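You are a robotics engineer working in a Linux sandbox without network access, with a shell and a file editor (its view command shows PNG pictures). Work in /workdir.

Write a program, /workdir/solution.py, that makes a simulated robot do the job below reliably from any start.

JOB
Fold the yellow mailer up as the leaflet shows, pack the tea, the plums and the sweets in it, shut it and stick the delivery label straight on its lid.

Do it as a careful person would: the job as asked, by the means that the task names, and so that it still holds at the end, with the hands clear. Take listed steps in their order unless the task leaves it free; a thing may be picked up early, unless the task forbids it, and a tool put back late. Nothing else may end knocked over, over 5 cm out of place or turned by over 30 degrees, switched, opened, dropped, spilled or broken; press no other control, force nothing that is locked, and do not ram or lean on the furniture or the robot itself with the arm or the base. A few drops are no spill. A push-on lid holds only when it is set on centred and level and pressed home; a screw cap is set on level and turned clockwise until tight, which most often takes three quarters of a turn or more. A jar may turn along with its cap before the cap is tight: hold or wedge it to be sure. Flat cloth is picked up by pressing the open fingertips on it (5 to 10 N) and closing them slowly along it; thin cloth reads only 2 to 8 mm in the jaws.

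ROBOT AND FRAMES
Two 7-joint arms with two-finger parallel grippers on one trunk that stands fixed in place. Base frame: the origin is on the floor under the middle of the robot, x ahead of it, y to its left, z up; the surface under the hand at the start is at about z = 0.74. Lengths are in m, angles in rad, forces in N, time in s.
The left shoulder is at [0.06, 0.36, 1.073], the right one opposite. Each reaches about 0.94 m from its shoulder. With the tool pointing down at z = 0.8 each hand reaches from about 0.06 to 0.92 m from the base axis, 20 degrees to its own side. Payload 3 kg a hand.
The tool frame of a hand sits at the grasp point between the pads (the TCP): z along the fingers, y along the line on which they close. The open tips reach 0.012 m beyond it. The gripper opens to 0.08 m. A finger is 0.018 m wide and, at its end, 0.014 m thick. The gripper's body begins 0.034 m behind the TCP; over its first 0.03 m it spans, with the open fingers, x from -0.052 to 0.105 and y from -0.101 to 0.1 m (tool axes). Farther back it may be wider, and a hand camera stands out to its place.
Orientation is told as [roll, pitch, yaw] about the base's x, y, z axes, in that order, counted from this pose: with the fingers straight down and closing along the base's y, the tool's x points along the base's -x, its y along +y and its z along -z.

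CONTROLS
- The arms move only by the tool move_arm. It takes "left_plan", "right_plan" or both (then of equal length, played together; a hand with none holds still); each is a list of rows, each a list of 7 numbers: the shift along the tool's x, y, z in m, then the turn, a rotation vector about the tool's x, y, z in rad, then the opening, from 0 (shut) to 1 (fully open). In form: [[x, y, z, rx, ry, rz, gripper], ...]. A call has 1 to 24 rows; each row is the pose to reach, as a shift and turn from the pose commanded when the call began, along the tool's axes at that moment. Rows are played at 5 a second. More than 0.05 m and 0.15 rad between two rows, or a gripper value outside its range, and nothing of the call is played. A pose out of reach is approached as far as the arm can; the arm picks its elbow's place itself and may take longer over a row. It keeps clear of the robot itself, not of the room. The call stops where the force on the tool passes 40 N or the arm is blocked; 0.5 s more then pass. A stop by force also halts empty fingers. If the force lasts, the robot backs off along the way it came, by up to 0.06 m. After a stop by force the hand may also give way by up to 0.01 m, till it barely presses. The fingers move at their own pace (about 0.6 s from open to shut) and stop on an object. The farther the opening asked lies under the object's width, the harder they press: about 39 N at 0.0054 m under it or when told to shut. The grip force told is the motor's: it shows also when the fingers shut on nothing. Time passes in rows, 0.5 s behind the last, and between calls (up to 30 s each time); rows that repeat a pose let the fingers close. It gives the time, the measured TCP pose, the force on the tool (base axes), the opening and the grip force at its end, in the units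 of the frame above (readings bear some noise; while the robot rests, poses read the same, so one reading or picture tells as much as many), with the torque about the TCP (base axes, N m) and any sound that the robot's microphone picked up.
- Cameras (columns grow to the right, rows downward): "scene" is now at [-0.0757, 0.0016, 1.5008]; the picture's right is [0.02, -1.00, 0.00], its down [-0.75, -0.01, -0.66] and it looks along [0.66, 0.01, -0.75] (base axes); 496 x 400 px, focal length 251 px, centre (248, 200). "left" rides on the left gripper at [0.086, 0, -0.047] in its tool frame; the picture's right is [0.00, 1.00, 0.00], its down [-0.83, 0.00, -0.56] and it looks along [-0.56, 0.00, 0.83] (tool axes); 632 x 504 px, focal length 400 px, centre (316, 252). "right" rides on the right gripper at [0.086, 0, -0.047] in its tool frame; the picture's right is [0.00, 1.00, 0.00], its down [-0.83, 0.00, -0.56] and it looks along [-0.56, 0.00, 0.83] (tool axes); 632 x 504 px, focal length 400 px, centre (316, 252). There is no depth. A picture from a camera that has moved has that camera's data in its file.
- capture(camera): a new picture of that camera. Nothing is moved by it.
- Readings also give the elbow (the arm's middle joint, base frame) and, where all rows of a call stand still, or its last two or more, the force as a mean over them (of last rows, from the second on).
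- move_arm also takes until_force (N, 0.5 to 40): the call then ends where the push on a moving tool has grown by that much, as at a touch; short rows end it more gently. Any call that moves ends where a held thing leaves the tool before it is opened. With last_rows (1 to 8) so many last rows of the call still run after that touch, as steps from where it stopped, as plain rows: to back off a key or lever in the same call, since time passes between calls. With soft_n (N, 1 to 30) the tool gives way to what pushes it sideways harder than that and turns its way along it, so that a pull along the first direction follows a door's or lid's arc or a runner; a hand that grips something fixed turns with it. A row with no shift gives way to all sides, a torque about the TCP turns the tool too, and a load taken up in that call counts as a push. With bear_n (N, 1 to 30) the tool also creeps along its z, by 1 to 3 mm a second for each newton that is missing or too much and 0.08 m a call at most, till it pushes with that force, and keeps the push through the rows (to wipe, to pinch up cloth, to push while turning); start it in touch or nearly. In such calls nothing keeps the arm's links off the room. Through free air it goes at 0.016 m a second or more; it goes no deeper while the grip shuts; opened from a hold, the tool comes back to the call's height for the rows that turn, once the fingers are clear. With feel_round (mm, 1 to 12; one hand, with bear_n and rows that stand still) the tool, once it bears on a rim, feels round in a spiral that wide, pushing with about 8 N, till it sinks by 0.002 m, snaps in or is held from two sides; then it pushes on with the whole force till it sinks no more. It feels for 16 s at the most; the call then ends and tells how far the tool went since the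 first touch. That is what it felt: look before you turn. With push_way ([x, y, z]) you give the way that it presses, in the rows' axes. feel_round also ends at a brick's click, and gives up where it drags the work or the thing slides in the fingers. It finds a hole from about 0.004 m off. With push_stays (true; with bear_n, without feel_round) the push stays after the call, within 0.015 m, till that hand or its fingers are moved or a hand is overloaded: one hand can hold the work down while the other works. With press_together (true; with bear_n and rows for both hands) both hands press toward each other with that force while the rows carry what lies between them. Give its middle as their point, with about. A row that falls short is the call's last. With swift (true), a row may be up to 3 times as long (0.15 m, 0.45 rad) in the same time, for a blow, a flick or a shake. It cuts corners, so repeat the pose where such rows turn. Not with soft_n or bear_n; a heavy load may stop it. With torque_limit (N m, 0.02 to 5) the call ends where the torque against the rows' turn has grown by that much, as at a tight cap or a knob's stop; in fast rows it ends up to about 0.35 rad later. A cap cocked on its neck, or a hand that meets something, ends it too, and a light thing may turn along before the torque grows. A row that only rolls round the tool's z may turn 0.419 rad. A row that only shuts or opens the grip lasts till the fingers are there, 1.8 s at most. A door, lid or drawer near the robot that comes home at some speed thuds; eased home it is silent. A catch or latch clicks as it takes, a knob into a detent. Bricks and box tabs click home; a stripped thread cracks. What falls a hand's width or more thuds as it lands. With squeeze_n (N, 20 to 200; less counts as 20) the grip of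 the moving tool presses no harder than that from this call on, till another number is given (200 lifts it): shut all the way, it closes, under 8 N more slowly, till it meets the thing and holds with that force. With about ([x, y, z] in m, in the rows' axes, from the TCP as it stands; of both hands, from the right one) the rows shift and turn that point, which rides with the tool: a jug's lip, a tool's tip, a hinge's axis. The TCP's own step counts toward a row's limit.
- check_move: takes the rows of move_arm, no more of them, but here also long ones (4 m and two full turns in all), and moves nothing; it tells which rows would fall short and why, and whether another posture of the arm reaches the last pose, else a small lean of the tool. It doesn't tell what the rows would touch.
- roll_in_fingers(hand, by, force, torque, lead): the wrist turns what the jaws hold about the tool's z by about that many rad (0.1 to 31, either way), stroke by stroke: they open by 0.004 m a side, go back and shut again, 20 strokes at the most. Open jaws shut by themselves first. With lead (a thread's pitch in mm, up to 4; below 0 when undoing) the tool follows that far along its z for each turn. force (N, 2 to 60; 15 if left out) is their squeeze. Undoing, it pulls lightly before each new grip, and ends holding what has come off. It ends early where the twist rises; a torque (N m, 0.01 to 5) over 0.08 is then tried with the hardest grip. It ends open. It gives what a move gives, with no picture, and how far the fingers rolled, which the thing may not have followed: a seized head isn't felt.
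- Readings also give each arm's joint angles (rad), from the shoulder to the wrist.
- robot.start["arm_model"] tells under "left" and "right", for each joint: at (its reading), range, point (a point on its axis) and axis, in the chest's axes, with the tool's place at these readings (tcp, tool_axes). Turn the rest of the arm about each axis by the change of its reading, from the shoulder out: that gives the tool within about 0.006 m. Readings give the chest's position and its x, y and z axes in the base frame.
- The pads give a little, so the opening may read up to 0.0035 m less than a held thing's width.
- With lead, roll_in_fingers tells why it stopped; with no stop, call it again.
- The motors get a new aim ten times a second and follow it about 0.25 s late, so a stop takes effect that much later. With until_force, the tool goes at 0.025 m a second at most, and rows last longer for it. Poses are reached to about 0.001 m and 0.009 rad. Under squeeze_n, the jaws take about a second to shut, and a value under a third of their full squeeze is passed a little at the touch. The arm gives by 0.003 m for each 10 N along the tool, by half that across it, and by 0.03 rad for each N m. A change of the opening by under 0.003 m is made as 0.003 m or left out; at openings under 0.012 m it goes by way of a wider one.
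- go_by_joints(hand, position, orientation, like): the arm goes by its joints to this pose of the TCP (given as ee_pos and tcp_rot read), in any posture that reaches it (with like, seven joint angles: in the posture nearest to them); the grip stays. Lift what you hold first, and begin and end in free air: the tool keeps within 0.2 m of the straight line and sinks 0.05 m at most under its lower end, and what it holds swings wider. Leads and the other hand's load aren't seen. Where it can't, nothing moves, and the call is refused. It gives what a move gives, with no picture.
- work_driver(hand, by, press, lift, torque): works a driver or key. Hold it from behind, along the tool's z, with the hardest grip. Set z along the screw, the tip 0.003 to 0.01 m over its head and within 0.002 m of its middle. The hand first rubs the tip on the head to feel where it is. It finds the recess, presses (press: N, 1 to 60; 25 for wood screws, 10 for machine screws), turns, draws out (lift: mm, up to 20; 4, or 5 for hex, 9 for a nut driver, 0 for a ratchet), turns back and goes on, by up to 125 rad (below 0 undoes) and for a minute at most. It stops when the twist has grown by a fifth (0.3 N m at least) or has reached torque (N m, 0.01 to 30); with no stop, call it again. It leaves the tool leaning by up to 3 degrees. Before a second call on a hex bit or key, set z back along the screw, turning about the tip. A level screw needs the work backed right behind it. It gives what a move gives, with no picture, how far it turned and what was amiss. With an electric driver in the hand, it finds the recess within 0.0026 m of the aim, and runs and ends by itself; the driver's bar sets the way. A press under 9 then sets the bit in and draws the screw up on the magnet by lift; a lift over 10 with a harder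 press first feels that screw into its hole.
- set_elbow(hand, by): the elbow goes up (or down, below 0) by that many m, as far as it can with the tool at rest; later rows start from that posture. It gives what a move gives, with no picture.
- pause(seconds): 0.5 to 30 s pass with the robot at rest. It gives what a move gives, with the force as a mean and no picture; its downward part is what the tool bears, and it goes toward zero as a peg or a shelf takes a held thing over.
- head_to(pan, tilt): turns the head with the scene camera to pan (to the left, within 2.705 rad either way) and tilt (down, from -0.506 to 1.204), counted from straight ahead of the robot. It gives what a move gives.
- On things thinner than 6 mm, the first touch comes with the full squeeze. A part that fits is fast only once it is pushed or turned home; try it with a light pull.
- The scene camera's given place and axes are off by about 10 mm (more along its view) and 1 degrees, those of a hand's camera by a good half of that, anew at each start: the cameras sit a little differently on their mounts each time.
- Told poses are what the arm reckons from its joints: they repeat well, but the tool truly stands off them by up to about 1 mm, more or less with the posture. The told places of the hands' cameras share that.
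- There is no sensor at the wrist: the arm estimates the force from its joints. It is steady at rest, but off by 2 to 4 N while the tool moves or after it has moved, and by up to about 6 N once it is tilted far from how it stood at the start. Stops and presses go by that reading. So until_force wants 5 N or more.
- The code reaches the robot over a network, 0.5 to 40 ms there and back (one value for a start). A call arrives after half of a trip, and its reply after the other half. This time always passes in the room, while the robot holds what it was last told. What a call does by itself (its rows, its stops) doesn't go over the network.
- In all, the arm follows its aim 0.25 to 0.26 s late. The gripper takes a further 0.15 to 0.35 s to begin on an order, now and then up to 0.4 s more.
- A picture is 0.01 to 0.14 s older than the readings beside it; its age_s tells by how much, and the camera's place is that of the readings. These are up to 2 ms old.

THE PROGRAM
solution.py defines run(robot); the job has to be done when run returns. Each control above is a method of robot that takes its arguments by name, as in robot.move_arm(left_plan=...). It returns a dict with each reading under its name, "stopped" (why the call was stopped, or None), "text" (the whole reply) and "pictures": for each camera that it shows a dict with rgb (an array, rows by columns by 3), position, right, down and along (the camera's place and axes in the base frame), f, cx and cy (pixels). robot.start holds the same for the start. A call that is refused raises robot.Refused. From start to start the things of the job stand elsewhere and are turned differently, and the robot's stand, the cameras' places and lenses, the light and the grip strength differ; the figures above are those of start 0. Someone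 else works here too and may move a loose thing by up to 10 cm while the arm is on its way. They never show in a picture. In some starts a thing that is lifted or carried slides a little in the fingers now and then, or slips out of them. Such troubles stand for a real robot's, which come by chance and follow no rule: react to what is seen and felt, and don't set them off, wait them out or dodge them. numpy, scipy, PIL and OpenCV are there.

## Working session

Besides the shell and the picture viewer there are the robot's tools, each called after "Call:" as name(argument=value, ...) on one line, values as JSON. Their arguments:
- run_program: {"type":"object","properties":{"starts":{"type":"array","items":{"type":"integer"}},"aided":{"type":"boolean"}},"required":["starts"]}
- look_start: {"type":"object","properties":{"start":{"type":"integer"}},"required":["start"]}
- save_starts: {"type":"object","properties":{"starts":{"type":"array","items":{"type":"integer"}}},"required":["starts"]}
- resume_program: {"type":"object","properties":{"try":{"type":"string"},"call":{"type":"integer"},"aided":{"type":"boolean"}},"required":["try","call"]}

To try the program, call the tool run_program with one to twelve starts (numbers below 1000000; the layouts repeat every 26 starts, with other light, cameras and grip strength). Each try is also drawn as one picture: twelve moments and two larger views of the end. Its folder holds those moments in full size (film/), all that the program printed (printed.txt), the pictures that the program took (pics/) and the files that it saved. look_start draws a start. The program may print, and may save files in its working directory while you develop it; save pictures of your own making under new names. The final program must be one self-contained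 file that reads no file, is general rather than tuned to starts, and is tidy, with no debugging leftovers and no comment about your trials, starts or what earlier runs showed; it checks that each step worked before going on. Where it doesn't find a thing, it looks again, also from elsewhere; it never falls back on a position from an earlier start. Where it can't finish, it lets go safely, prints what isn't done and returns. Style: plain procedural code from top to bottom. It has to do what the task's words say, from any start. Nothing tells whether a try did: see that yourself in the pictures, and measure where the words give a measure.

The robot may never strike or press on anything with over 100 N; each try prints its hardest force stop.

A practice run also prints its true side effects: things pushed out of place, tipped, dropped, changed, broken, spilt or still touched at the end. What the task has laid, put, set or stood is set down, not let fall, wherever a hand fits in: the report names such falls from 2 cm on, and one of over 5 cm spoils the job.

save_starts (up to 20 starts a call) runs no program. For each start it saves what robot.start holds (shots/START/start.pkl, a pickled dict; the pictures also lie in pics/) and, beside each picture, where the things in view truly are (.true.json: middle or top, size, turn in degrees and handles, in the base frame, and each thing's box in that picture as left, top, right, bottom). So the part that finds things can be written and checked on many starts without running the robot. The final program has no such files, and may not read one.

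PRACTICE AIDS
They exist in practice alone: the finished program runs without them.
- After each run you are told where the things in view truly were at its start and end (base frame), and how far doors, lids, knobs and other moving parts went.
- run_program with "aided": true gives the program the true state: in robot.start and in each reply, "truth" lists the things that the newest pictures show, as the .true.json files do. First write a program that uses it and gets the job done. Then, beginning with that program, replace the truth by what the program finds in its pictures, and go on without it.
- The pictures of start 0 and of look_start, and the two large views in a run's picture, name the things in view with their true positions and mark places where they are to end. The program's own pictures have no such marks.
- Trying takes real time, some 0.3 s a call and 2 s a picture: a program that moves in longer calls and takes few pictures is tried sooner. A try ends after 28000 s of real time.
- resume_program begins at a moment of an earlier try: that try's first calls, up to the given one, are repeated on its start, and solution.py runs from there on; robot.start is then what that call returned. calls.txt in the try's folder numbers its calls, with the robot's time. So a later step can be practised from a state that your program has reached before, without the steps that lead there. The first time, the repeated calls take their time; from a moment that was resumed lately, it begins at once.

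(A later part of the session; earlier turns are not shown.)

```bash
cd /workdir; cat dev/src/g_shut.py; cat dev/src/i_job.py
```

```text
# ---------------------------------------------------------------- shutting

def ridge_pose(side, x, height):
    """A level hand with the lower edges of its finger tips at `x` and `height`."""
    return pose_at(side, (x, -0.012, height), tool_axes(180, (85, 0)), 0.06, (-0.009, 0, TIP))


def hold_ridge(side):
    """Bears on the top of a finished side wall, clear of the lid."""
    if world['doing'][side] == 'holding the ridge':
        return
    park_both()
    move(side, half_level(side, 0.06), ridge_pose(side, 0.14, 0.125), ridge_pose(side, 0.115, 0.085))
    resync(side)
    move(side, ridge_pose(side, 0.11, 0.073), ridge_pose(side, 0.0935, 0.071), step=0.012)
    check(feel(side, ridge_pose(side, 0.0935, 0.055), step=0.001), 'the side wall was not felt')
    bear_down(side, 24, 'holding the ridge')
    look()


def wing_pose(side, wing):
    """A level hand whose front finger has carried the lid wing round to `wing`; the rear finger backs the lid at the end."""
    lid = np.interp(wing, [-20, 0, 20, 50, 90], [0, 3, 10, 8, 0])
    axes, shift = panel_places({'back': 89, 'lid': lid, ('wing', 1): wing})['wing', 1]
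    point = axes @ vec(0.0875 + np.interp(wing, [110, 160], [0.04, 0.034]), 0.168, 0) + shift
    width = max(0.0625 - point[1] + np.interp(wing, [110, 150], [0.012, 0]), 0.04 * (wing < 110))
    return pose_at(side, point, tool_axes(180, (80, 0)), width,
                   (0, -width / 2 - 0.014 * np.clip(3 * way(wing)[0], 0, 1), TIP))


def fold_wing(side):
    """Folds a wing round to the lid while the other hand holds the tray down."""
    hold_ridge(-side)
    path = [wing_pose(side, wing) for wing in [-20, *range(0, 161, 10), 165]]
    out = about_z(world['mailer'][2]) @ vec(side * 0.06, 0, 0)
    move(side, half_level(side, 0.04), shifted(path[0], out + UP * 0.03), shifted(path[0], out / 2))
    resync(side)
    move_in_stages(side, path + path[-1:], (5, 11), step=0.01)
    wait(2)
    move(side, *path[-2:7:-1], shifted(path[8], out), step=0.02)
    park(side)
    look('lid', ('wing', side))
    check(world['folds']['wing', side] > 84, 'a wing of the lid sprang back')


def tuck_point(lid, tuck, radius, face=HALF_CARD):
    axes, shift = panel_places({'back': 89, 'lid': lid, 'tuck': tuck})['tuck']
    return axes @ vec(0.01, 0.230 + radius, face) + shift


def pinched_tuck(side, lid, tuck, width=0.0, radius=0.033):
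    return pose_at(side, tuck_point(lid, tuck, radius), tool_axes(0, (0, 1 - lid - tuck)), width)


def crease_tuck(side):
    """Pinches the tuck flap from above and bends it forward."""
    if world['folds']['tuck'] > 30:
        return
    hold_ridge(-side)
    above = pinched_tuck(side, 0, 0, 0.04, 0.12)
    move(side, shifted(aim(side), UP * (above[0] - aim(side)[0])), above, pinched_tuck(side, 0, 0, 0.04, 0.07))
    resync(side)
    move(side, pinched_tuck(side, 0, 0, 0.04), step=0.012)
    set_width(side, 0, squeeze_n=60)
    note('tuck pinched', side)
    check(0.001 < reading(side, 'opening') < 0.008, 'the tuck flap was not gripped')
    move_in_stages(side, [pinched_tuck(side, -min(10, tuck / 3), tuck) for tuck in range(5, 81, 5)], (8,), ease=False)
    wait(3)
    move(side, *[pinched_tuck(side, lid, tuck) for lid, tuck in [(-7, 70), (-3, 56), (0, 42)]], ease=False)
    let_go(side, 0.04, 0.045)
    note('tuck rest', side)
    move(side, at_height(aim(side), 0.27))
    park(side)
    look('lid', 'tuck')
    check(world['folds']['tuck'] > 30, 'the tuck flap sprang back')


def lid_point(lid, radius):
    axes, shift = panel_places({'back': 89, 'lid': lid})['lid']
    return axes @ vec(0.01, 0.118 + radius, 0) + shift


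def tucking_pose(side, lid, tuck, radius):
    """The front pad lies on the outside of the tuck flap; the rear finger closes in on the lid as the corner sharpens."""
    front, rear = tuck_point(lid, tuck, radius, 0), lid_point(lid, 0.06)
    chord = rear - front
    lean = np.interp(tuck, [60, 108], [-35, -np.arctan2(chord[2], chord[1]) / DEG])
    width = np.interp(tuck, [92, 108], [FULL, np.linalg.norm(chord)])
    return pose_at(side, front, tool_axes(0, (0, lean)), width, (0, width / 2, TIP))


def lid_pose(side, lid, radius, width, lean=0):
    """The rear finger's tip on the lid, `radius` from its hinge."""
    return pose_at(side, lid_point(lid, radius), tool_axes(0, (0, lean)), width, (0, -width / 2, TIP))


TUCKING = [(0, 20, 0.045), (0, 42, 0.045), (8, 58, 0.044), (16, 76, 0.042), (26, 92, 0.04), (38, 104, 0.036), (48, 112, 0.032),
           (58, 112, 0.029), (70, 110, 0.027)]


def tuck_lid_in(side):
    """Curls the tuck flap in while the lid comes down, and pushes the lid on till the flap is inside the front wall."""
    lid, tuck = world['folds']['lid'], world['folds']['tuck']
    path = [tucking_pose(side, max(state[0], lid * (lid > 15)), max(state[1], tuck - 22), state[2]) for state in TUCKING]
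    over = shifted(path[0], UP * 0.045)
    move(side, shifted(aim(side), UP * (over[0] - aim(side)[0])), over, path[0])
    resync(side)
    move_in_stages(side, path[1:], (2, 4, 6), step=0.007, ease=False)
    move(side, *[lid_pose(side, 71, 0.06, width, -9) for width in (0.055, 0.063, 0.071, FULL, FULL)], ease=False)
    note('on lid', side)
    move(side, lid_pose(side, 80, 0.06, FULL, -8), lid_pose(side, 92, 0.06, FULL, -3), step=0.002, ease=False)
    note('92', side)
    move(side, shifted(aim(side), UP * 0.04), step=0.01)
    note('off', side)


def press_lid_home(side):
    """Presses the lid down near its front edge."""
    set_width(side, 0.012)
    move(side, lid_pose(side, 62, 0.085, 0.012))
    move(side, lid_pose(side, 70, 0.085, 0.012), lid_pose(side, 82, 0.085, 0.012), step=0.01)
    feel(side, lid_pose(side, 98, 0.085, 0.012), force=15, step=0.0012)
    note('home', side)
    wait(5)
    draw_back(side)


def shut_lid():
    """Brings the lid down with its wings and its tuck flap inside the walls."""
    folds = world['folds']
    if folds['lid'] < 65:
        hold_ridge(1)
        tuck_lid_in(-1)
    press_lid_home(-1)
    park_both()
    folds['tuck'] = 90
    look('lid')
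    check(folds['lid'] > 86, 'the lid did not stay shut')


# ---------------------------------------------------------------- the job

TRIES = 5
TROUBLES = (Failed, ValueError, IndexError, cv2.error)      # the last three come of pictures in which nothing can be measured


def let_all_go():
    """Sets down what a hand carries, lets go of the card and takes both hands clear."""
    for side in sorted(HAND, key=lambda side: world['doing'][side] != 'moving'):
        if world['doing'][side] == 'parked':
            continue
        resync(side)
        if aim(side)[2] == 0:
            if reading(side, 'opening') > 0.015:
                feel(side, at_height(aim(side), 0), step=0.003)
            move_both({side: [shifted(aim(side), width=reading(side, 'opening') + 0.02)]})
        draw_back(side)
        park(side)


def attempt(step, *arguments, panels=()):
    """Does a step; when it fails, takes the hands clear, looks at how things stand and does it again."""
    for count in range(TRIES):
        try:
            if count:
                let_all_go()
                if step is not survey:
                    look(*panels)
            world['failures'] = count
            return step(*arguments)
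        except TROUBLES as trouble:
            log('   FAILED', step.__name__, arguments, repr(trouble))
            note('at failure')
            if count == TRIES - 1:
                raise
            print('Once more, as %s.' % trouble)


def job():
    """The steps: what each does, its function and arguments, and the panels that it moves."""
    yield 'finding the things', survey, (), ()
    yield 'choosing where to work', choose_places, (), ()
    yield 'creasing the back wall', crease_back_wall, (), ('back', 'rock')
    yield 'raising the front wall', raise_front_wall, (), ('front', 'back', 'rock')
    yield 'raising the back wall', raise_back_wall, (), ('back', 'lid', 'rock')
    for side in (world['wing hand'], -world['wing hand']):
        yield 'folding the ears in', fold_ears, (side,), ('front', 'back', ('front ear', side), ('back ear', side))
    for side in HAND:
        yield 'folding the side walls', fold_side_wall, (side,), ('front', 'back', ('outer', side), ('inner', side))
    for name in CARTONS:
        yield 'packing the ' + name, pack_carton, (name,), ()
    for side in HAND:
        yield 'folding the wings of the lid', fold_wing, (side,), ('lid', ('wing', side))
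    yield 'folding the tuck flap', crease_tuck, (-1,), ('lid', 'tuck')
    yield 'shutting the lid', shut_lid, (), ('lid', 'tuck')
    yield 'sticking the label on', stick_label, (), ()


def run(robot):
    """Does the steps in their order; where one can't be done, lets go and tells what is left."""
    world.update(robot=robot, reading=robot.start, heard='', doing=dict.fromkeys(HAND, 'moving'), edge=0.4, cartons={}, greys={},
                 mounts={camera: np.zeros(6) for camera in CAMERAS}, folds=dict.fromkeys([*PANELS, 'rock'], 0.0))
    world['aim'] = {side: measured(side) for side in HAND}
    world.update({'side walls': dict.fromkeys(HAND, 'flat'), 'label taken': False})
    dev_init(robot)
    for task, step, arguments, panels in job():
        try:
            attempt(step, *arguments, panels=panels)
            dev_step(task)
        except (*TROUBLES, robot.Refused) as trouble:
            print('Not done: %s and all that follows it, as %s.' % (task, trouble))
            try:
                let_all_go()
            except (Failed, robot.Refused):
                print('The hands could not be taken clear.')
            return
    print('The mailer is folded, packed, shut and labelled.')
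```

```bash
cd /workdir; ls runs/081_start280/pics | grep png | tr '\n' ' '; echo; sed -n 440,620p runs/081_start280/calls.txt | cut -c1-200
```

```text
000_left.png 000_right.png 000_scene.png 003_scene.png 004_scene.png 005_left.png 006_right.png 008_right.png 009_left.png 012_right.png 013_left.png 015_right.png 016_left.png 019_right.png 024_left.png 026_left.png 042_left.png 045_left.png 060_left.png 062_left.png 091_scene.png 092_right.png 093_left.png 108_scene.png 109_right.png 110_left.png 124_scene.png 125_right.png 126_left.png 140_scene.png 141_right.png 142_left.png 156_scene.png 157_right.png 158_left.png 171_scene.png 172_right.png 173_left.png 194_scene.png 195_right.png 196_left.png 209_scene.png 210_right.png 211_left.png 216_scene.png 217_left.png 228_scene.png 229_left.png 237_scene.png 238_right.png 247_scene.png 248_left.png 259_scene.png 260_left.png 276_scene.png 277_left.png 285_scene.png 286_right.png 304_scene.png 305_right.png 309_scene.png 310_right.png 311_left.png 339_scene.png 340_right.png 341_left.png 364_scene.png 365_right.png 393_scene.png 394_right.png 395_left.png 418_scene.png 419_left.png 453_scene.png 454_right.png 455_left.png 457_left.png 459_left.png 465_left.png 471_left.png 474_left.png 476_left.png 483_left.png 489_left.png 496_left.png 498_left.png 504_left.png 511_left.png 515_scene.png 516_right.png 517_left.png 523_scene.png 524_right.png 534_scene.png 535_right.png 544_scene.png 545_left.png 555_scene.png 556_left.png 569_scene.png 570_left.png 590_scene.png 591_right.png 592_left.png 593_scene.png 594_right.png 595_left.png 604_scene.png 605_right.png 606_left.png 607_scene.png 608_right.png 609_left.png 618_scene.png 619_right.png 620_left.png 621_scene.png 622_right.png 623_left.png 632_scene.png 633_right.png 634_left.png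 635_scene.png 636_right.png 637_left.png 646_scene.png 647_right.png 648_left.png 
440 776.3 s capture
441 778.3 s move_arm
442 781.2 s move_arm
443 782.6 s move_arm
444 784.7 s move_arm
445 785.8 s move_arm
446 785.9 s capture
447 788.0 s move_arm
448 790.9 s move_arm
449 793.2 s move_arm
450 795.8 s move_arm
451 798.1 s move_arm
452 800.4 s move_arm
453 800.4 s capture
454 802.0 s move_arm
455 802.0 s capture
456 803.3 s move_arm
457 804.8 s move_arm
458 806.4 s move_arm
459 807.9 s move_arm
460 811.5 s move_arm
461 811.5 s capture
462 813.2 s move_arm
463 816.1 s move_arm
464 817.1 s move_arm
465 819.2 s move_arm
466 820.4 s move_arm
467 820.4 s capture
468 822.8 s move_arm
469 824.3 s move_arm
470 827.2 s go_by_joints
471 827.2 s capture
472 827.2 s capture
473 827.3 s capture
474 832.9 s move_arm
475 834.4 s move_arm
476 835.7 s move_arm
477 838.2 s move_arm
478 840.3 s move_arm
479 840.3 s capture
480 840.3 s capture
481 845.8 s move_arm
482 847.2 s move_arm
483 850.0 s move_arm
484 851.7 s move_arm
485 854.5 s move_arm
486 857.0 s pause
487 860.5 s move_arm
488 862.5 s move_arm
489 865.4 s go_by_joints
490 865.4 s capture
491 865.4 s capture
492 867.0 s move_arm
493 868.9 s move_arm
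494 872.1 s go_by_joints
495 877.4 s move_arm
496 879.0 s move_arm
497 880.3 s move_arm
498 882.8 s move_arm
499 884.9 s move_arm
500 884.9 s capture
501 885.0 s capture
502 890.5 s move_arm
503 891.8 s move_arm
504 894.3 s move_arm
505 896.0 s move_arm
506 898.3 s move_arm
507 900.9 s pause
508 904.4 s move_arm
509 906.3 s move_arm
510 909.5 s go_by_joints
511 909.5 s capture
512 909.6 s capture
513 912.7 s move_arm
514 914.0 s move_arm
515 915.1 s move_arm
516 917.2 s move_arm
517 919.4 s move_arm
518 922.9 s pause
519 924.4 s move_arm
520 925.5 s move_arm
521 927.0 s move_arm
522 928.1 s move_arm
523 930.4 s move_arm
524 932.6 s go_by_joints
525 932.6 s capture
526 932.7 s capture
527 935.5 s move_arm
528 937.4 s move_arm
529 940.3 s move_arm
530 942.6 s move_arm
531 944.6 s move_arm
532 946.2 s move_arm
533 948.8 s move_arm
534 950.1 s move_arm
535 951.4 s move_arm
536 952.5 s move_arm
537 953.8 s move_arm
538 955.5 s move_arm
539 961.1 s pause
540 962.2 s move_arm
541 964.7 s move_arm
542 965.6 s go_by_joints
543 966.8 s move_arm
544 968.5 s move_arm
545 971.4 s go_by_joints
546 971.4 s capture
547 971.4 s capture
548 971.5 s capture
549 971.8 s capture
550 971.9 s capture
551 971.9 s capture
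552 973.8 s move_arm
553 976.2 s move_arm
554 977.6 s move_arm
555 979.2 s move_arm
556 984.8 s pause
557 986.0 s move_arm
558 988.5 s move_arm
559 989.5 s go_by_joints
560 989.5 s capture
561 989.5 s capture
562 989.6 s capture
563 989.9 s capture
564 990.0 s capture
565 990.0 s capture
566 991.7 s move_arm
567 994.0 s move_arm
568 995.3 s move_arm
569 997.1 s move_arm
570 1002.6 s pause
571 1003.7 s move_arm
572 1006.2 s move_arm
573 1007.1 s go_by_joints
574 1007.2 s capture
575 1007.2 s capture
576 1007.3 s capture
577 1007.6 s capture
578 1007.6 s capture
579 1007.7 s capture
580 1009.7 s move_arm
581 1012.0 s move_arm
582 1013.4 s move_arm
583 1015.1 s move_arm
584 1020.7 s pause
585 1021.8 s move_arm
586 1024.3 s move_arm
587 1025.2 s go_by_joints
588 1025.2 s capture
589 1025.2 s capture
590 1025.3 s capture
591 1025.6 s capture
592 1025.7 s capture
593 1025.7 s capture
594 1027.4 s move_arm
595 1029.7 s move_arm
596 1031.0 s move_arm
597 1032.6 s move_arm
598 1038.1 s pause
599 1039.2 s move_arm
600 1041.7 s move_arm
601 1042.6 s go_by_joints
602 1042.7 s capture
603 1042.7 s capture
604 1042.8 s capture
```

```bash
cd /workdir; python3 - <<'E'
from PIL import Image
d='runs/081_start280/pics/'
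names=['504_left','511_left','517_left','545_left','556_left','570_left','591_right','592_left','595_left']
W,H=632,504
im=Image.new('RGB',(W*3,H*3))
for i,n in enumerate(names):
    im.paste(Image.open(d+n+'.png').convert('RGB'),((i%3)*W,(i//3)*H))
im.save('/tmp/v280.png')
E
```

```text
(no output)
```

View /tmp/v280.png

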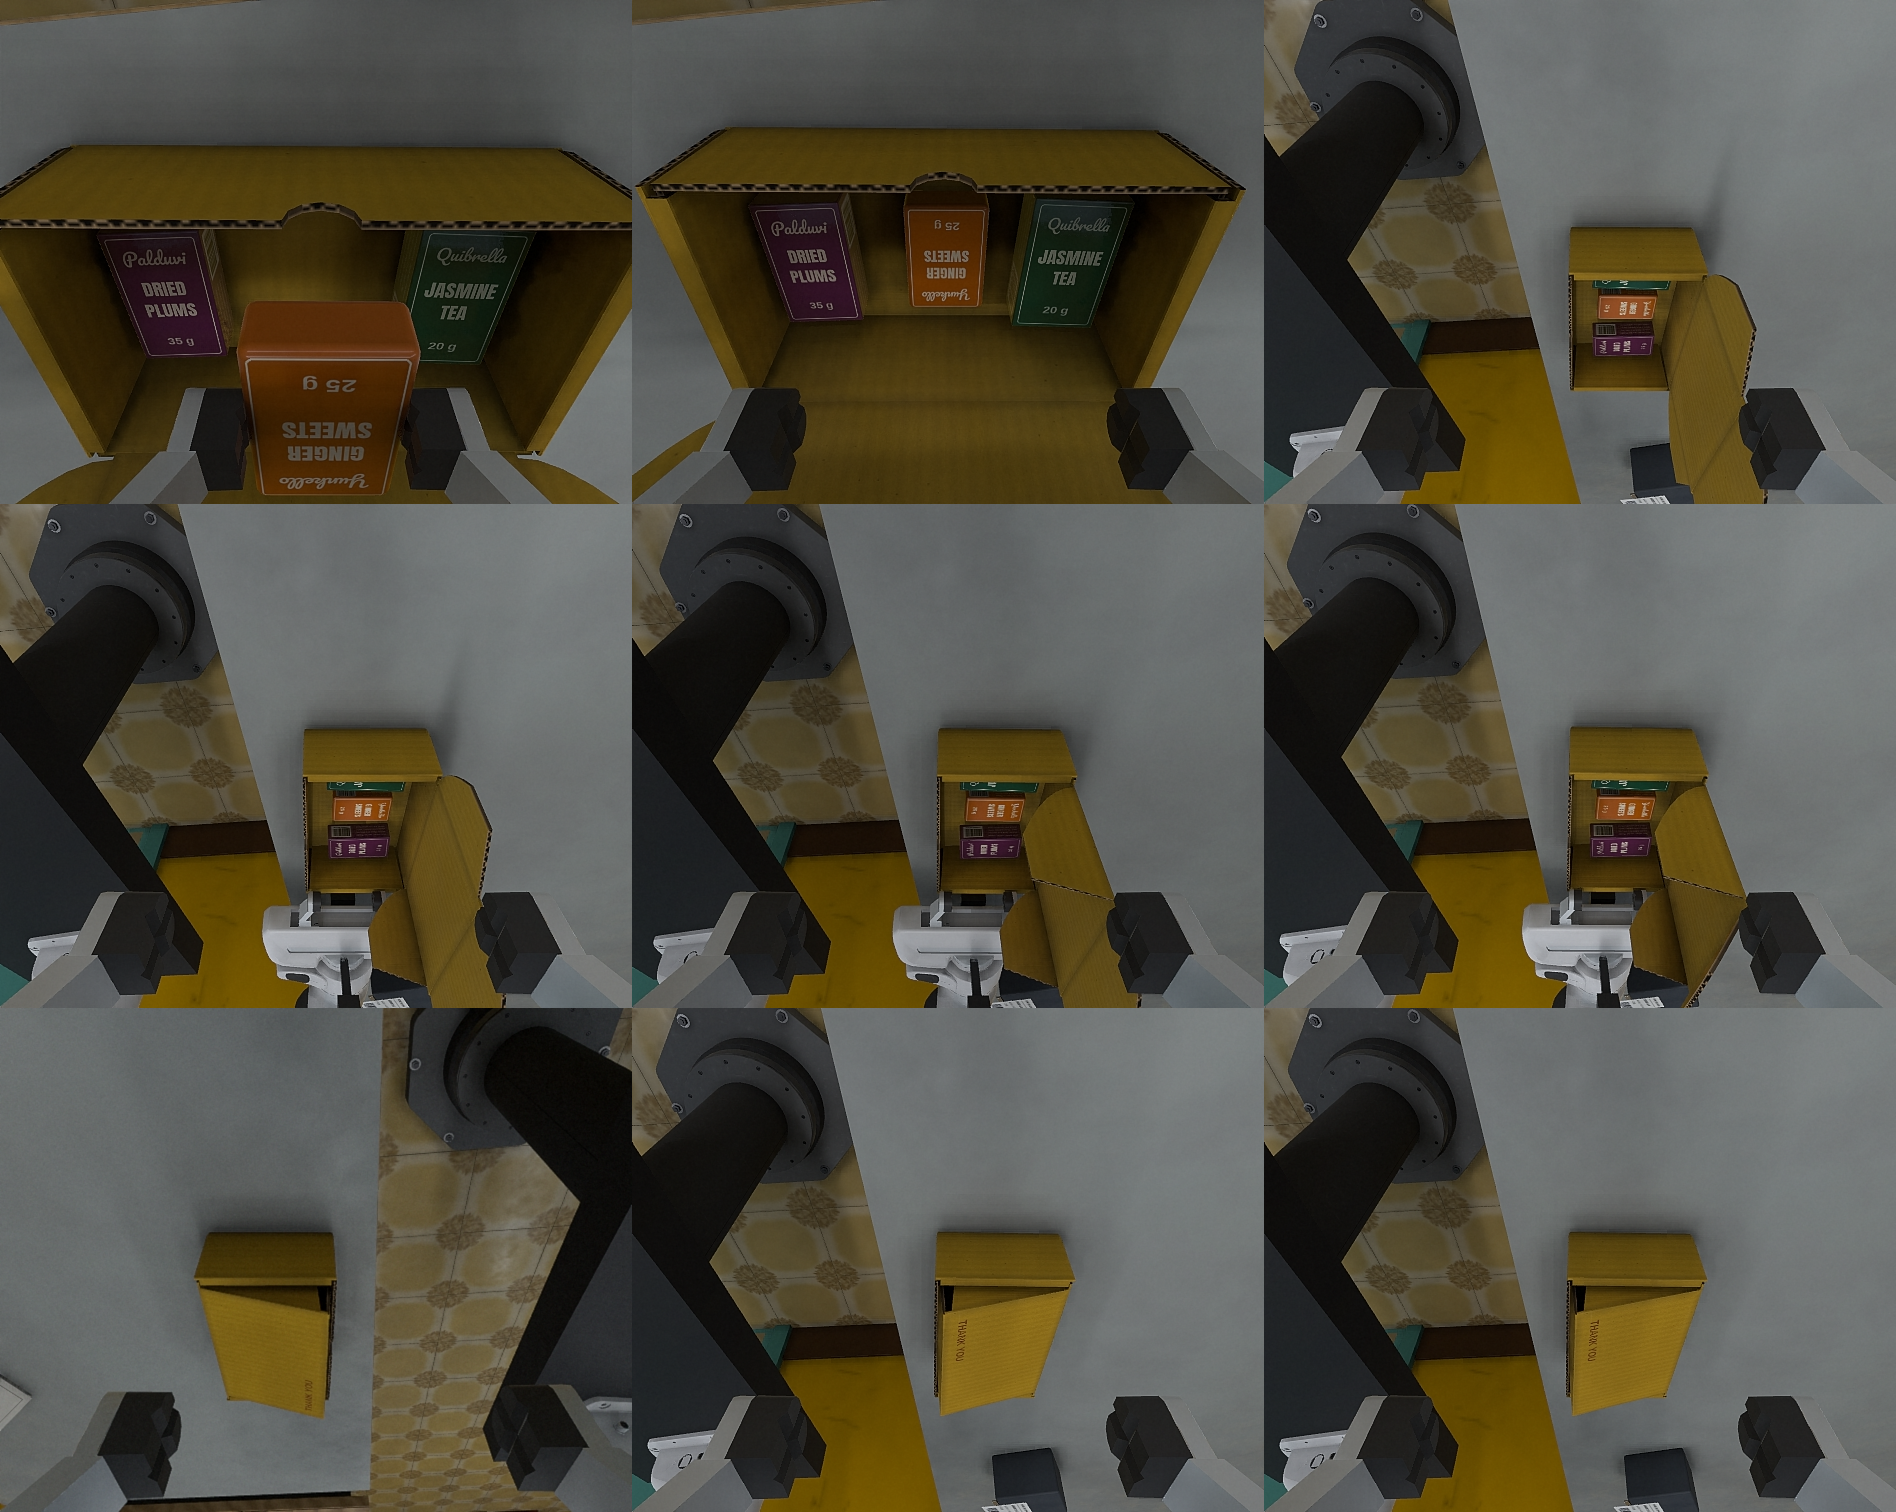

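```bash
cd /workdir; cat dev/src/z_dev.py; cat dev/build.sh; ls dev
```

```text
# ---------------------------------------------------------------- dev harness
import builtins, os, pickle, time, copy
np.set_printoptions(precision=4, suppress=True, linewidth=200)
SHORT = {'front wall': 'front', 'back wall': 'back', 'lid': 'lid', 'tuck flap': 'tuck'}
for _s, _h in HAND.items():
    for _a, _b in [('front ear', 'front ear'), ('back ear', 'back ear'), ('lid wing', 'wing'), ('outer wall', 'outer'), ('wall top', 'top'), ('inner wall', 'inner')]:
        SHORT[_h + ' ' + _a] = (_b, _s)
TRUE, P, CALLS, SHOTS, DATA, HEARD, LAST = {}, {}, [0], [], [], [''], {}
def log(*a):
    with open('log.txt', 'a') as f: builtins.print(*a, file=f)
def nm(k): return k if isinstance(k, str) else 'LR'[k[1] > 0] + ''.join(w[0] if ' ' in k[0] else w[:3] for w in k[0].split())
def take_truth(r):
    for t in r.get('truth') or []:
        n = t['name'].replace('yellow mailer ', '')
        TRUE[SHORT.get(n, n)] = dict(t, call=CALLS[0])
def changes():
    out = []
    for k, t in TRUE.items():
        if 'now' in t and abs(t['now'] - LAST.get(k, 0)) > 1.5:
            out.append(f"{nm(k)}={t['now']:.0f}"); LAST[k] = t['now']
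    t = TRUE.get('yellow mailer')
    if t and 'mailer' in world:
        d = in_mailer(t['centre']) * 1000
        out.insert(0, f"M[{d[0]:.0f},{d[1]:.0f},{wrap(t['yaw'] - world['mailer'][2] / DEG, 360):.0f}]t{t['tilt']}")
    return ' '.join(out)
def note(tag, side=None):
    if 'mailer' not in world: return
    r = world['reading']
    fs = ' '.join(f"{HAND[s][0]}{np.round(about_z(-world['mailer'][2]) @ reading(s, 'force')).astype(int).tolist()}w{reading(s, 'opening') * 1000:.1f}".replace(' ', '') for s in (-1, 1) if world['doing'][s] != 'parked')
    if P.get('shots') or tag == 'at failure': world['robot'].capture(camera='scene')
    if tag.startswith('label') and 'delivery label' in TRUE:
        t = TRUE['delivery label']; fs += f" label{np.round(in_mailer(t['centre']) * 1000)} y{wrap(t['yaw'] - world['mailer'][2] / DEG, 360):.0f} t{t['tilt']} {t['foot_top_z']}"
    log(f"t{r['t']:.0f} c{CALLS[0]} {tag}: {changes()} | {fs} {HEARD[0]}"); HEARD[0] = ''
class Counting:
    def __init__(self, robot): self.r = robot; self.start = robot.start; self.Refused = robot.Refused
    def __getattr__(self, n):
        f = getattr(self.r, n)
        def g(**k):
            CALLS[0] += 1
            try: r = f(**k)
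            except self.Refused as e:
                log('   REFUSED', CALLS[0], n, str(e)[:200]); raise
            take_truth(r); HEARD[0] += str(r.get('heard') or '')
            if n == 'capture':
                SHOTS.append(dict(camera=k['camera'], reading={a: b for a, b in world['reading'].items() if a not in ('pictures', 'truth', 'text')}, truth=r.get('truth'), call=CALLS[0]))
            if r.get('stopped') and 'until_force' not in k: log('   STOP', CALLS[0], r['stopped'][:110])
            for l in r.get('text', '').split('\n'):
                if ('short' in l or 'out of reach' in l) and n not in ('capture', 'set_elbow', 'check_move'): log('   TEXT', CALLS[0], l[:200])
            return r
        return g
def dev_init(robot):
    world['robot'] = Counting(robot); take_truth(robot.start)
def record(kind, count, **more):
    DATA.append(dict(kind=kind, shots=list(range(len(SHOTS) - count, len(SHOTS))), true=copy.deepcopy(TRUE), call=CALLS[0], t=world['reading']['t'],
                     world=copy.deepcopy({k: v for k, v in world.items() if k not in ('robot', 'reading', 'bare')}), **more))
    pickle.dump((DATA, SHOTS), open('data.pkl', 'wb'))
def dev_look(views, panels, values, fit):
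    record('look', len(views), panels=panels, values=values)
    t = TRUE.get('yellow mailer')
    if not t:
        log(f"t{world['reading']['t']:.0f} c{CALLS[0]} LOOK fit{fit:.2f} {values['x']:.3f} {values['y']:.3f} {values['yaw']:.1f}", ' '.join(f"{nm(k)}={values[k]:.0f}" for k in panels)); return values
    true = {k: TRUE[k]['now'] for k in world['folds'] if k in TRUE and 'now' in TRUE[k]}
    true['rock'] = t['tilt'] if t['tilt'] > 3 else 0
    back = 0.058 * (1 - np.cos(true['rock'] * DEG)) * way(t['yaw'] + 90)
    true.update(x=t['centre'][0] - back[0], y=t['centre'][1] - back[1], yaw=t['yaw'])
    err = ' '.join(f"{nm(k)}={true.get(k, -1):.0f}{values[k] - true.get(k, 0):+.0f}" for k in world['folds'] if k in panels or abs(values[k] - true.get(k, values[k])) > 6)
    log(f"t{world['reading']['t']:.0f} c{CALLS[0]} LOOK{len(views)} fit{fit:.2f} at {true['x']:.3f} {true['y']:.3f} {true['yaw']:.0f} err[{(values['x'] - true['x']) * 1000:.1f},{(values['y'] - true['y']) * 1000:.1f},{wrap(values['yaw'] - true['yaw'], 360):.1f}] {err} || {changes().partition(' ')[2]}")
    if P.get('truth') and true.get('back', 0) > 5 and true.get('lid', 0) < 60:
        return {**values, **true}
    return values
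def dev_survey():
    record('survey', len(SHOTS))
    log(f"t{world['reading']['t']:.0f} edge {world['edge']:.4f} mailer {world['mailer']} leaflet {world['leaflet'][[0, -1]].ravel()} bare {len(world['bare'])}")
    for n in CARTONS: dev_carton(n)
    t = TRUE.get('delivery label')
    if t: log('   label err', np.round((world['label'][:2] - t['centre'][:2]) * 1000, 1), round(wrap(world['label'][2] / DEG - t['yaw'], 360), 1))
def dev_carton(n):
    record('carton', 1, name=n)
    t, p = TRUE.get(n), world['cartons'][n]
    if t: log('   ', n, 'at', np.round(in_mailer(t['centre']) * 1000), 'tilt', t['tilt'], 'err', np.round((p[:2] - t['centre'][:2]) * 1000, 1), round(wrap(p[2] / DEG - t['yaw'], 180), 1))
    else: log('   ', n, 'seen at', np.round(in_mailer(vec(*p[:2], TABLE)) * 1000), round(wrap((p[2] - world['mailer'][2]) / DEG, 180)))
def dev_packed():
    log('    tray', *[f"{n}{np.round(in_mailer(TRUE[n]['centre']) * 1000).astype(int).tolist()}" for n in CARTONS if n in TRUE and abs(in_mailer(TRUE[n]['centre'])[0]) < 0.12])
def dev_tab(side):
    if ('inner', side) not in TRUE: return ''
    o, t, i = (TRUE[k, side]['now'] for k in ('outer', 'top', 'inner'))
    x, z = vec(0.098, 0.0015) + 0.061 * way(o) + 0.007 * way(o + t) + 0.0615 * way(o + t + i)
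    return '(%.1f %.1f %.1f tab %.1f %.1f)' % (o, t, i, x * 1000, z * 1000)
class Enough(Exception): pass
def dev_step(task):
    log(f"t{world['reading']['t']:.0f} c{CALLS[0]} DONE {task}")
    if P.get('last') == task: raise Enough()
_run = run
def run(robot):
    try: _run(robot)
    except Enough: pass
    except Exception:
        import traceback; log(traceback.format_exc()); raise
#!/bin/bash
# usage: build.sh runfile
cd /workdir/dev/src; cat [a-y]*_*.py z_dev.py "../$1" > /workdir/solution.py; python3 -c "import ast;ast.parse(open('/workdir/solution.py').read())"
all.sh
arm.py
brief.sh
build.sh
c_fold_old.py
clear.py
data.py
dik.py
ik.py
layouts.json
lib0.py
lib1.py
logs.sh
mock.py
mont.py
r1.py
r10.py
r2.py
r3.py
r4.py
r5.py
r6.py
r7.py
r8.py
r9.py
rect.py
relook.py
res.sh
solution_080.py
solution_081.py
src
src_071
src_072
src_076
src_078
src_079
src_080
src_081
src_aided_066
strip.py
sub.py
sweep.py
t_start.py
```

```bash
cd /workdir; cat dev/src/a_core.py
```

```text
"""Folds the yellow mailer, packs the three cartons in it, shuts it and labels it."""
import re
from contextlib import suppress

import cv2
import numpy as np
from scipy.spatial.transform import Rotation

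DEG = np.pi / 180
TABLE = 0.74            # height of the table top
TIP = 0.012             # the finger tips lie this far beyond the TCP
GIVE = 0.0003           # the arm gives this far along the tool for each newton
FULL = 0.08             # widest opening
UP = np.array([0.0, 0.0, 1.0])
TOOL_DOWN = np.diag([-1.0, 1.0, -1.0])
HAND = {1: 'right', -1: 'left'}     # a side is +1 (right) or -1 (left)

# The right elbow stays up; the left one goes out, which leaves more room between the arms.
POSTURES = {1: [0, 0, 0, 2.4, 0, 0.6, -1.5], -1: [1.5, -1.1, -1.2, 2.6, -1.0, 1.3, -0.6]}
RIGHT_ELBOW_IN = [-0.8, -1.15, 1.25, 2.5, 1.2, 1.4, -1.3]

world = {}              # the robot, its last reading, the hands' aims and what is known of the scene


class Failed(Exception):
    """A step did not work."""


def check(condition, trouble):
    if not condition:
        raise Failed(trouble)


# ---------------------------------------------------------------- geometry

def vec(*values):
    return np.array(values, float)


def unit(v):
    return np.asarray(v, float) / np.linalg.norm(v)


def turned(rotvec):
    return cv2.Rodrigues(np.array(rotvec, float))[0]


def turn_of(matrix):
    return Rotation.from_matrix(matrix).as_rotvec()


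def about_z(angle):
    return turned([0, 0, angle])


def way(degrees):
    return vec(np.cos(degrees * DEG), np.sin(degrees * DEG))


def wrap(angle, period=2 * np.pi):
    return (angle + period / 2) % period - period / 2


def tool_axes(camera, lean=(0, 0)):
    """Axes of a hand that points down with its camera toward the bearing `camera`,
    its wrist then leant by `lean` degrees toward x and y."""
    x = vec(*way(camera), 0)
    upright = np.array([x, np.cross(-UP, x), -UP]).T
    return turned(vec(-lean[1], lean[0], 0) * DEG) @ upright


def placed(points, place):
    """Base coordinates of points that are given in the frame of a place (x, y, yaw) on the table."""
    return np.asarray(points, float) @ about_z(place[2]).T + vec(place[0], place[1], TABLE)


def in_base(point):
    return placed(point, world['mailer'])


def in_mailer(point):
    x, y, yaw = world['mailer']
    return (np.asarray(point, float) - vec(x, y, TABLE)) @ about_z(yaw)


def pose_at(side, point, axes, width, spot=(0, 0, TIP), place=None):
    """The pose (position, axes, opening) that puts `spot` of the tool on `point` of the mailer's frame, or that of `place`.
    All is given as for the right hand and is mirrored for the left."""
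    place = world['mailer'] if place is None else place
    mirror = vec(side, 1, 1)
    position = (np.asarray(point, float) - axes @ np.asarray(spot, float)) * mirror
    axes = axes * mirror[:, None] * vec(1, side, 1)
    return placed(position, place), about_z(place[2]) @ axes, width


def spot_now(side, spot=(0, 0, TIP)):
    """Where `spot` of the tool stands in the mailer's frame, mirrored as in pose_at."""
    position, axes, _ = measured(side)
    return in_mailer(position + axes @ (vec(*spot) * vec(1, side, 1))) * vec(side, 1, 1)


def shifted(pose, shift=(0, 0, 0), width=None):
    return pose[0] + np.asarray(shift, float), pose[1], pose[2] if width is None else width


# ---------------------------------------------------------------- motion

def reading(side, name):
    return world['reading'][HAND[side] + '_' + name]


def measured(side):
    axes = Rotation.from_euler('xyz', reading(side, 'tcp_rot')).as_matrix() @ TOOL_DOWN
    return np.array(reading(side, 'ee_pos')), axes, reading(side, 'opening')


def aim(side):
    return world['aim'][side]


def resync(side):
    """Takes the measured pose as the commanded one; true in free air and after a stop."""
    world['aim'][side] = measured(side)[:2] + (aim(side)[2],)


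def split(start, path, step, turn, ease):
    """Cuts a path of poses into rows; with `ease` the last rows grow shorter."""
    rows = []
    for index, end in enumerate(path):
        shift, rotvec = end[0] - start[0], turn_of(end[1] @ start[1].T)
        count = max(np.linalg.norm(shift) / step, np.linalg.norm(rotvec) / turn)
        parts = list(np.arange(1, max(1, np.ceil(count - 1e-6)) + 1))
        if ease and index == len(path) - 1 and np.linalg.norm(shift) / len(parts) > 0.012:
            parts[-1:] = [parts[-1] - 0.45, parts[-1] - 0.13, parts[-1]]
        for part in np.array(parts) / parts[-1]:
            rows.append((start[0] + shift * part, turned(rotvec * part) @ start[1], end[2]))
        start = end
    return rows


def plan_rows(start, rows):
    return [[float(v) for v in (*(start[1].T @ (position - start[0])), *turn_of(start[1].T @ axes),
                                np.clip(width / FULL, 0, 1))] for position, axes, width in rows]


def keep_reply(reply):
    world['reading'] = reply
    world['heard'] += str(reply.get('heard') or '')


def move_both(paths, step=0.045, turn=0.14, ease=True, **options):
    """Moves the hands along their paths. Returns why they stopped, or None."""
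    rows = {side: split(aim(side), path, step, turn, ease) for side, path in paths.items()}
    count = max(len(r) for r in rows.values())
    rows = {side: r + r[-1:] * (count - len(r)) for side, r in rows.items()}
    for side in paths:
        world['doing'][side] = 'moving'
    done = 0
    while done < count:
        batch = {side: r[done:done + 24] for side, r in rows.items()}
        plans = {HAND[side] + '_plan': plan_rows(aim(side), r) for side, r in batch.items()}
        keep_reply(world['robot'].move_arm(**plans, **options))
        stop = world['reading']['stopped']
        for side, r in batch.items():
            world['aim'][side] = r[-1]
        if stop:
            for side in paths:
                resync(side)
            row = re.search(r'row (\d+)', stop)
            if 'left the tool' not in stop or not row:
                return stop
            done += int(row.group(1))
            rest = {side: r[min(done, count - 1):] for side, r in rows.items()}
            return move_both(rest, step * 1.2, turn, False, **options)
        for side in paths:
            lack = np.linalg.norm(measured(side)[0] - aim(side)[0])
            if lack > 0.025 or HAND[side] + ' hand out of reach' in world['reading']['text']:
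                resync(side)
            if lack > 0.025:
                return 'the %s hand fell short' % HAND[side]
        done += 24
    return None


def move(side, *path, **options):
    """Moves one hand along a path on which nothing should stop it."""
    stop = move_both({side: path}, **options)
    check(not stop, stop)


def move_in_stages(side, path, cuts, **options):
    """Moves along a path with a short halt at each cut, in which the card catches up."""
    for first, last in zip([0, *cuts], [*cuts, len(path)]):
        move(side, *path[first:last], **options)
        note('stage %d' % last, side)


def feel(side, pose, force=6, step=0.0008):
    """Creeps toward a pose and tells whether the hand met something."""
    return move_both({side: [pose]}, step=step, ease=False, until_force=force) is not None


def set_width(side, width, **options):
    move(side, shifted(aim(side), width=width), **options)


def wait(seconds):
    keep_reply(world['robot'].pause(seconds=seconds))


def swing(side, pose, like=None):
    """Goes to a pose by the joints, in the posture nearest to `like`."""
    orientation = Rotation.from_matrix(pose[1] @ TOOL_DOWN).as_euler('xyz')
    world['doing'][side] = 'moving'
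    try:
        keep_reply(world['robot'].go_by_joints(hand=HAND[side], position=pose[0].tolist(), orientation=orientation.tolist(),
                                               like=like or POSTURES[side]))
    except world['robot'].Refused as refusal:
        raise Failed(str(refusal))
    resync(side)
    check(not world['reading']['stopped'], world['reading']['stopped'])


def bear_down(side, force, doing='pressing', slant=0.0):
    """Presses down, with that slant toward the mailer's front, and keeps the push while the other hand works."""
    push = [float(v) for v in aim(side)[1].T @ about_z(world['mailer'][2]) @ unit((0, -slant, -1))]
    stop = move_both({side: [aim(side)] * 8}, bear_n=force, push_way=push, push_stays=True)
    resync(side)
    check(not stop, stop)
    world['doing'][side] = doing


def draw_back(side):
    """Takes a hand off what it touches and back along its fingers."""
    resync(side)
    lifted = shifted(aim(side), UP * 0.011)
    move_both({side: [lifted, shifted(lifted, -0.02 * lifted[1][:, 2])]}, step=0.011, ease=False)
    resync(side)
```

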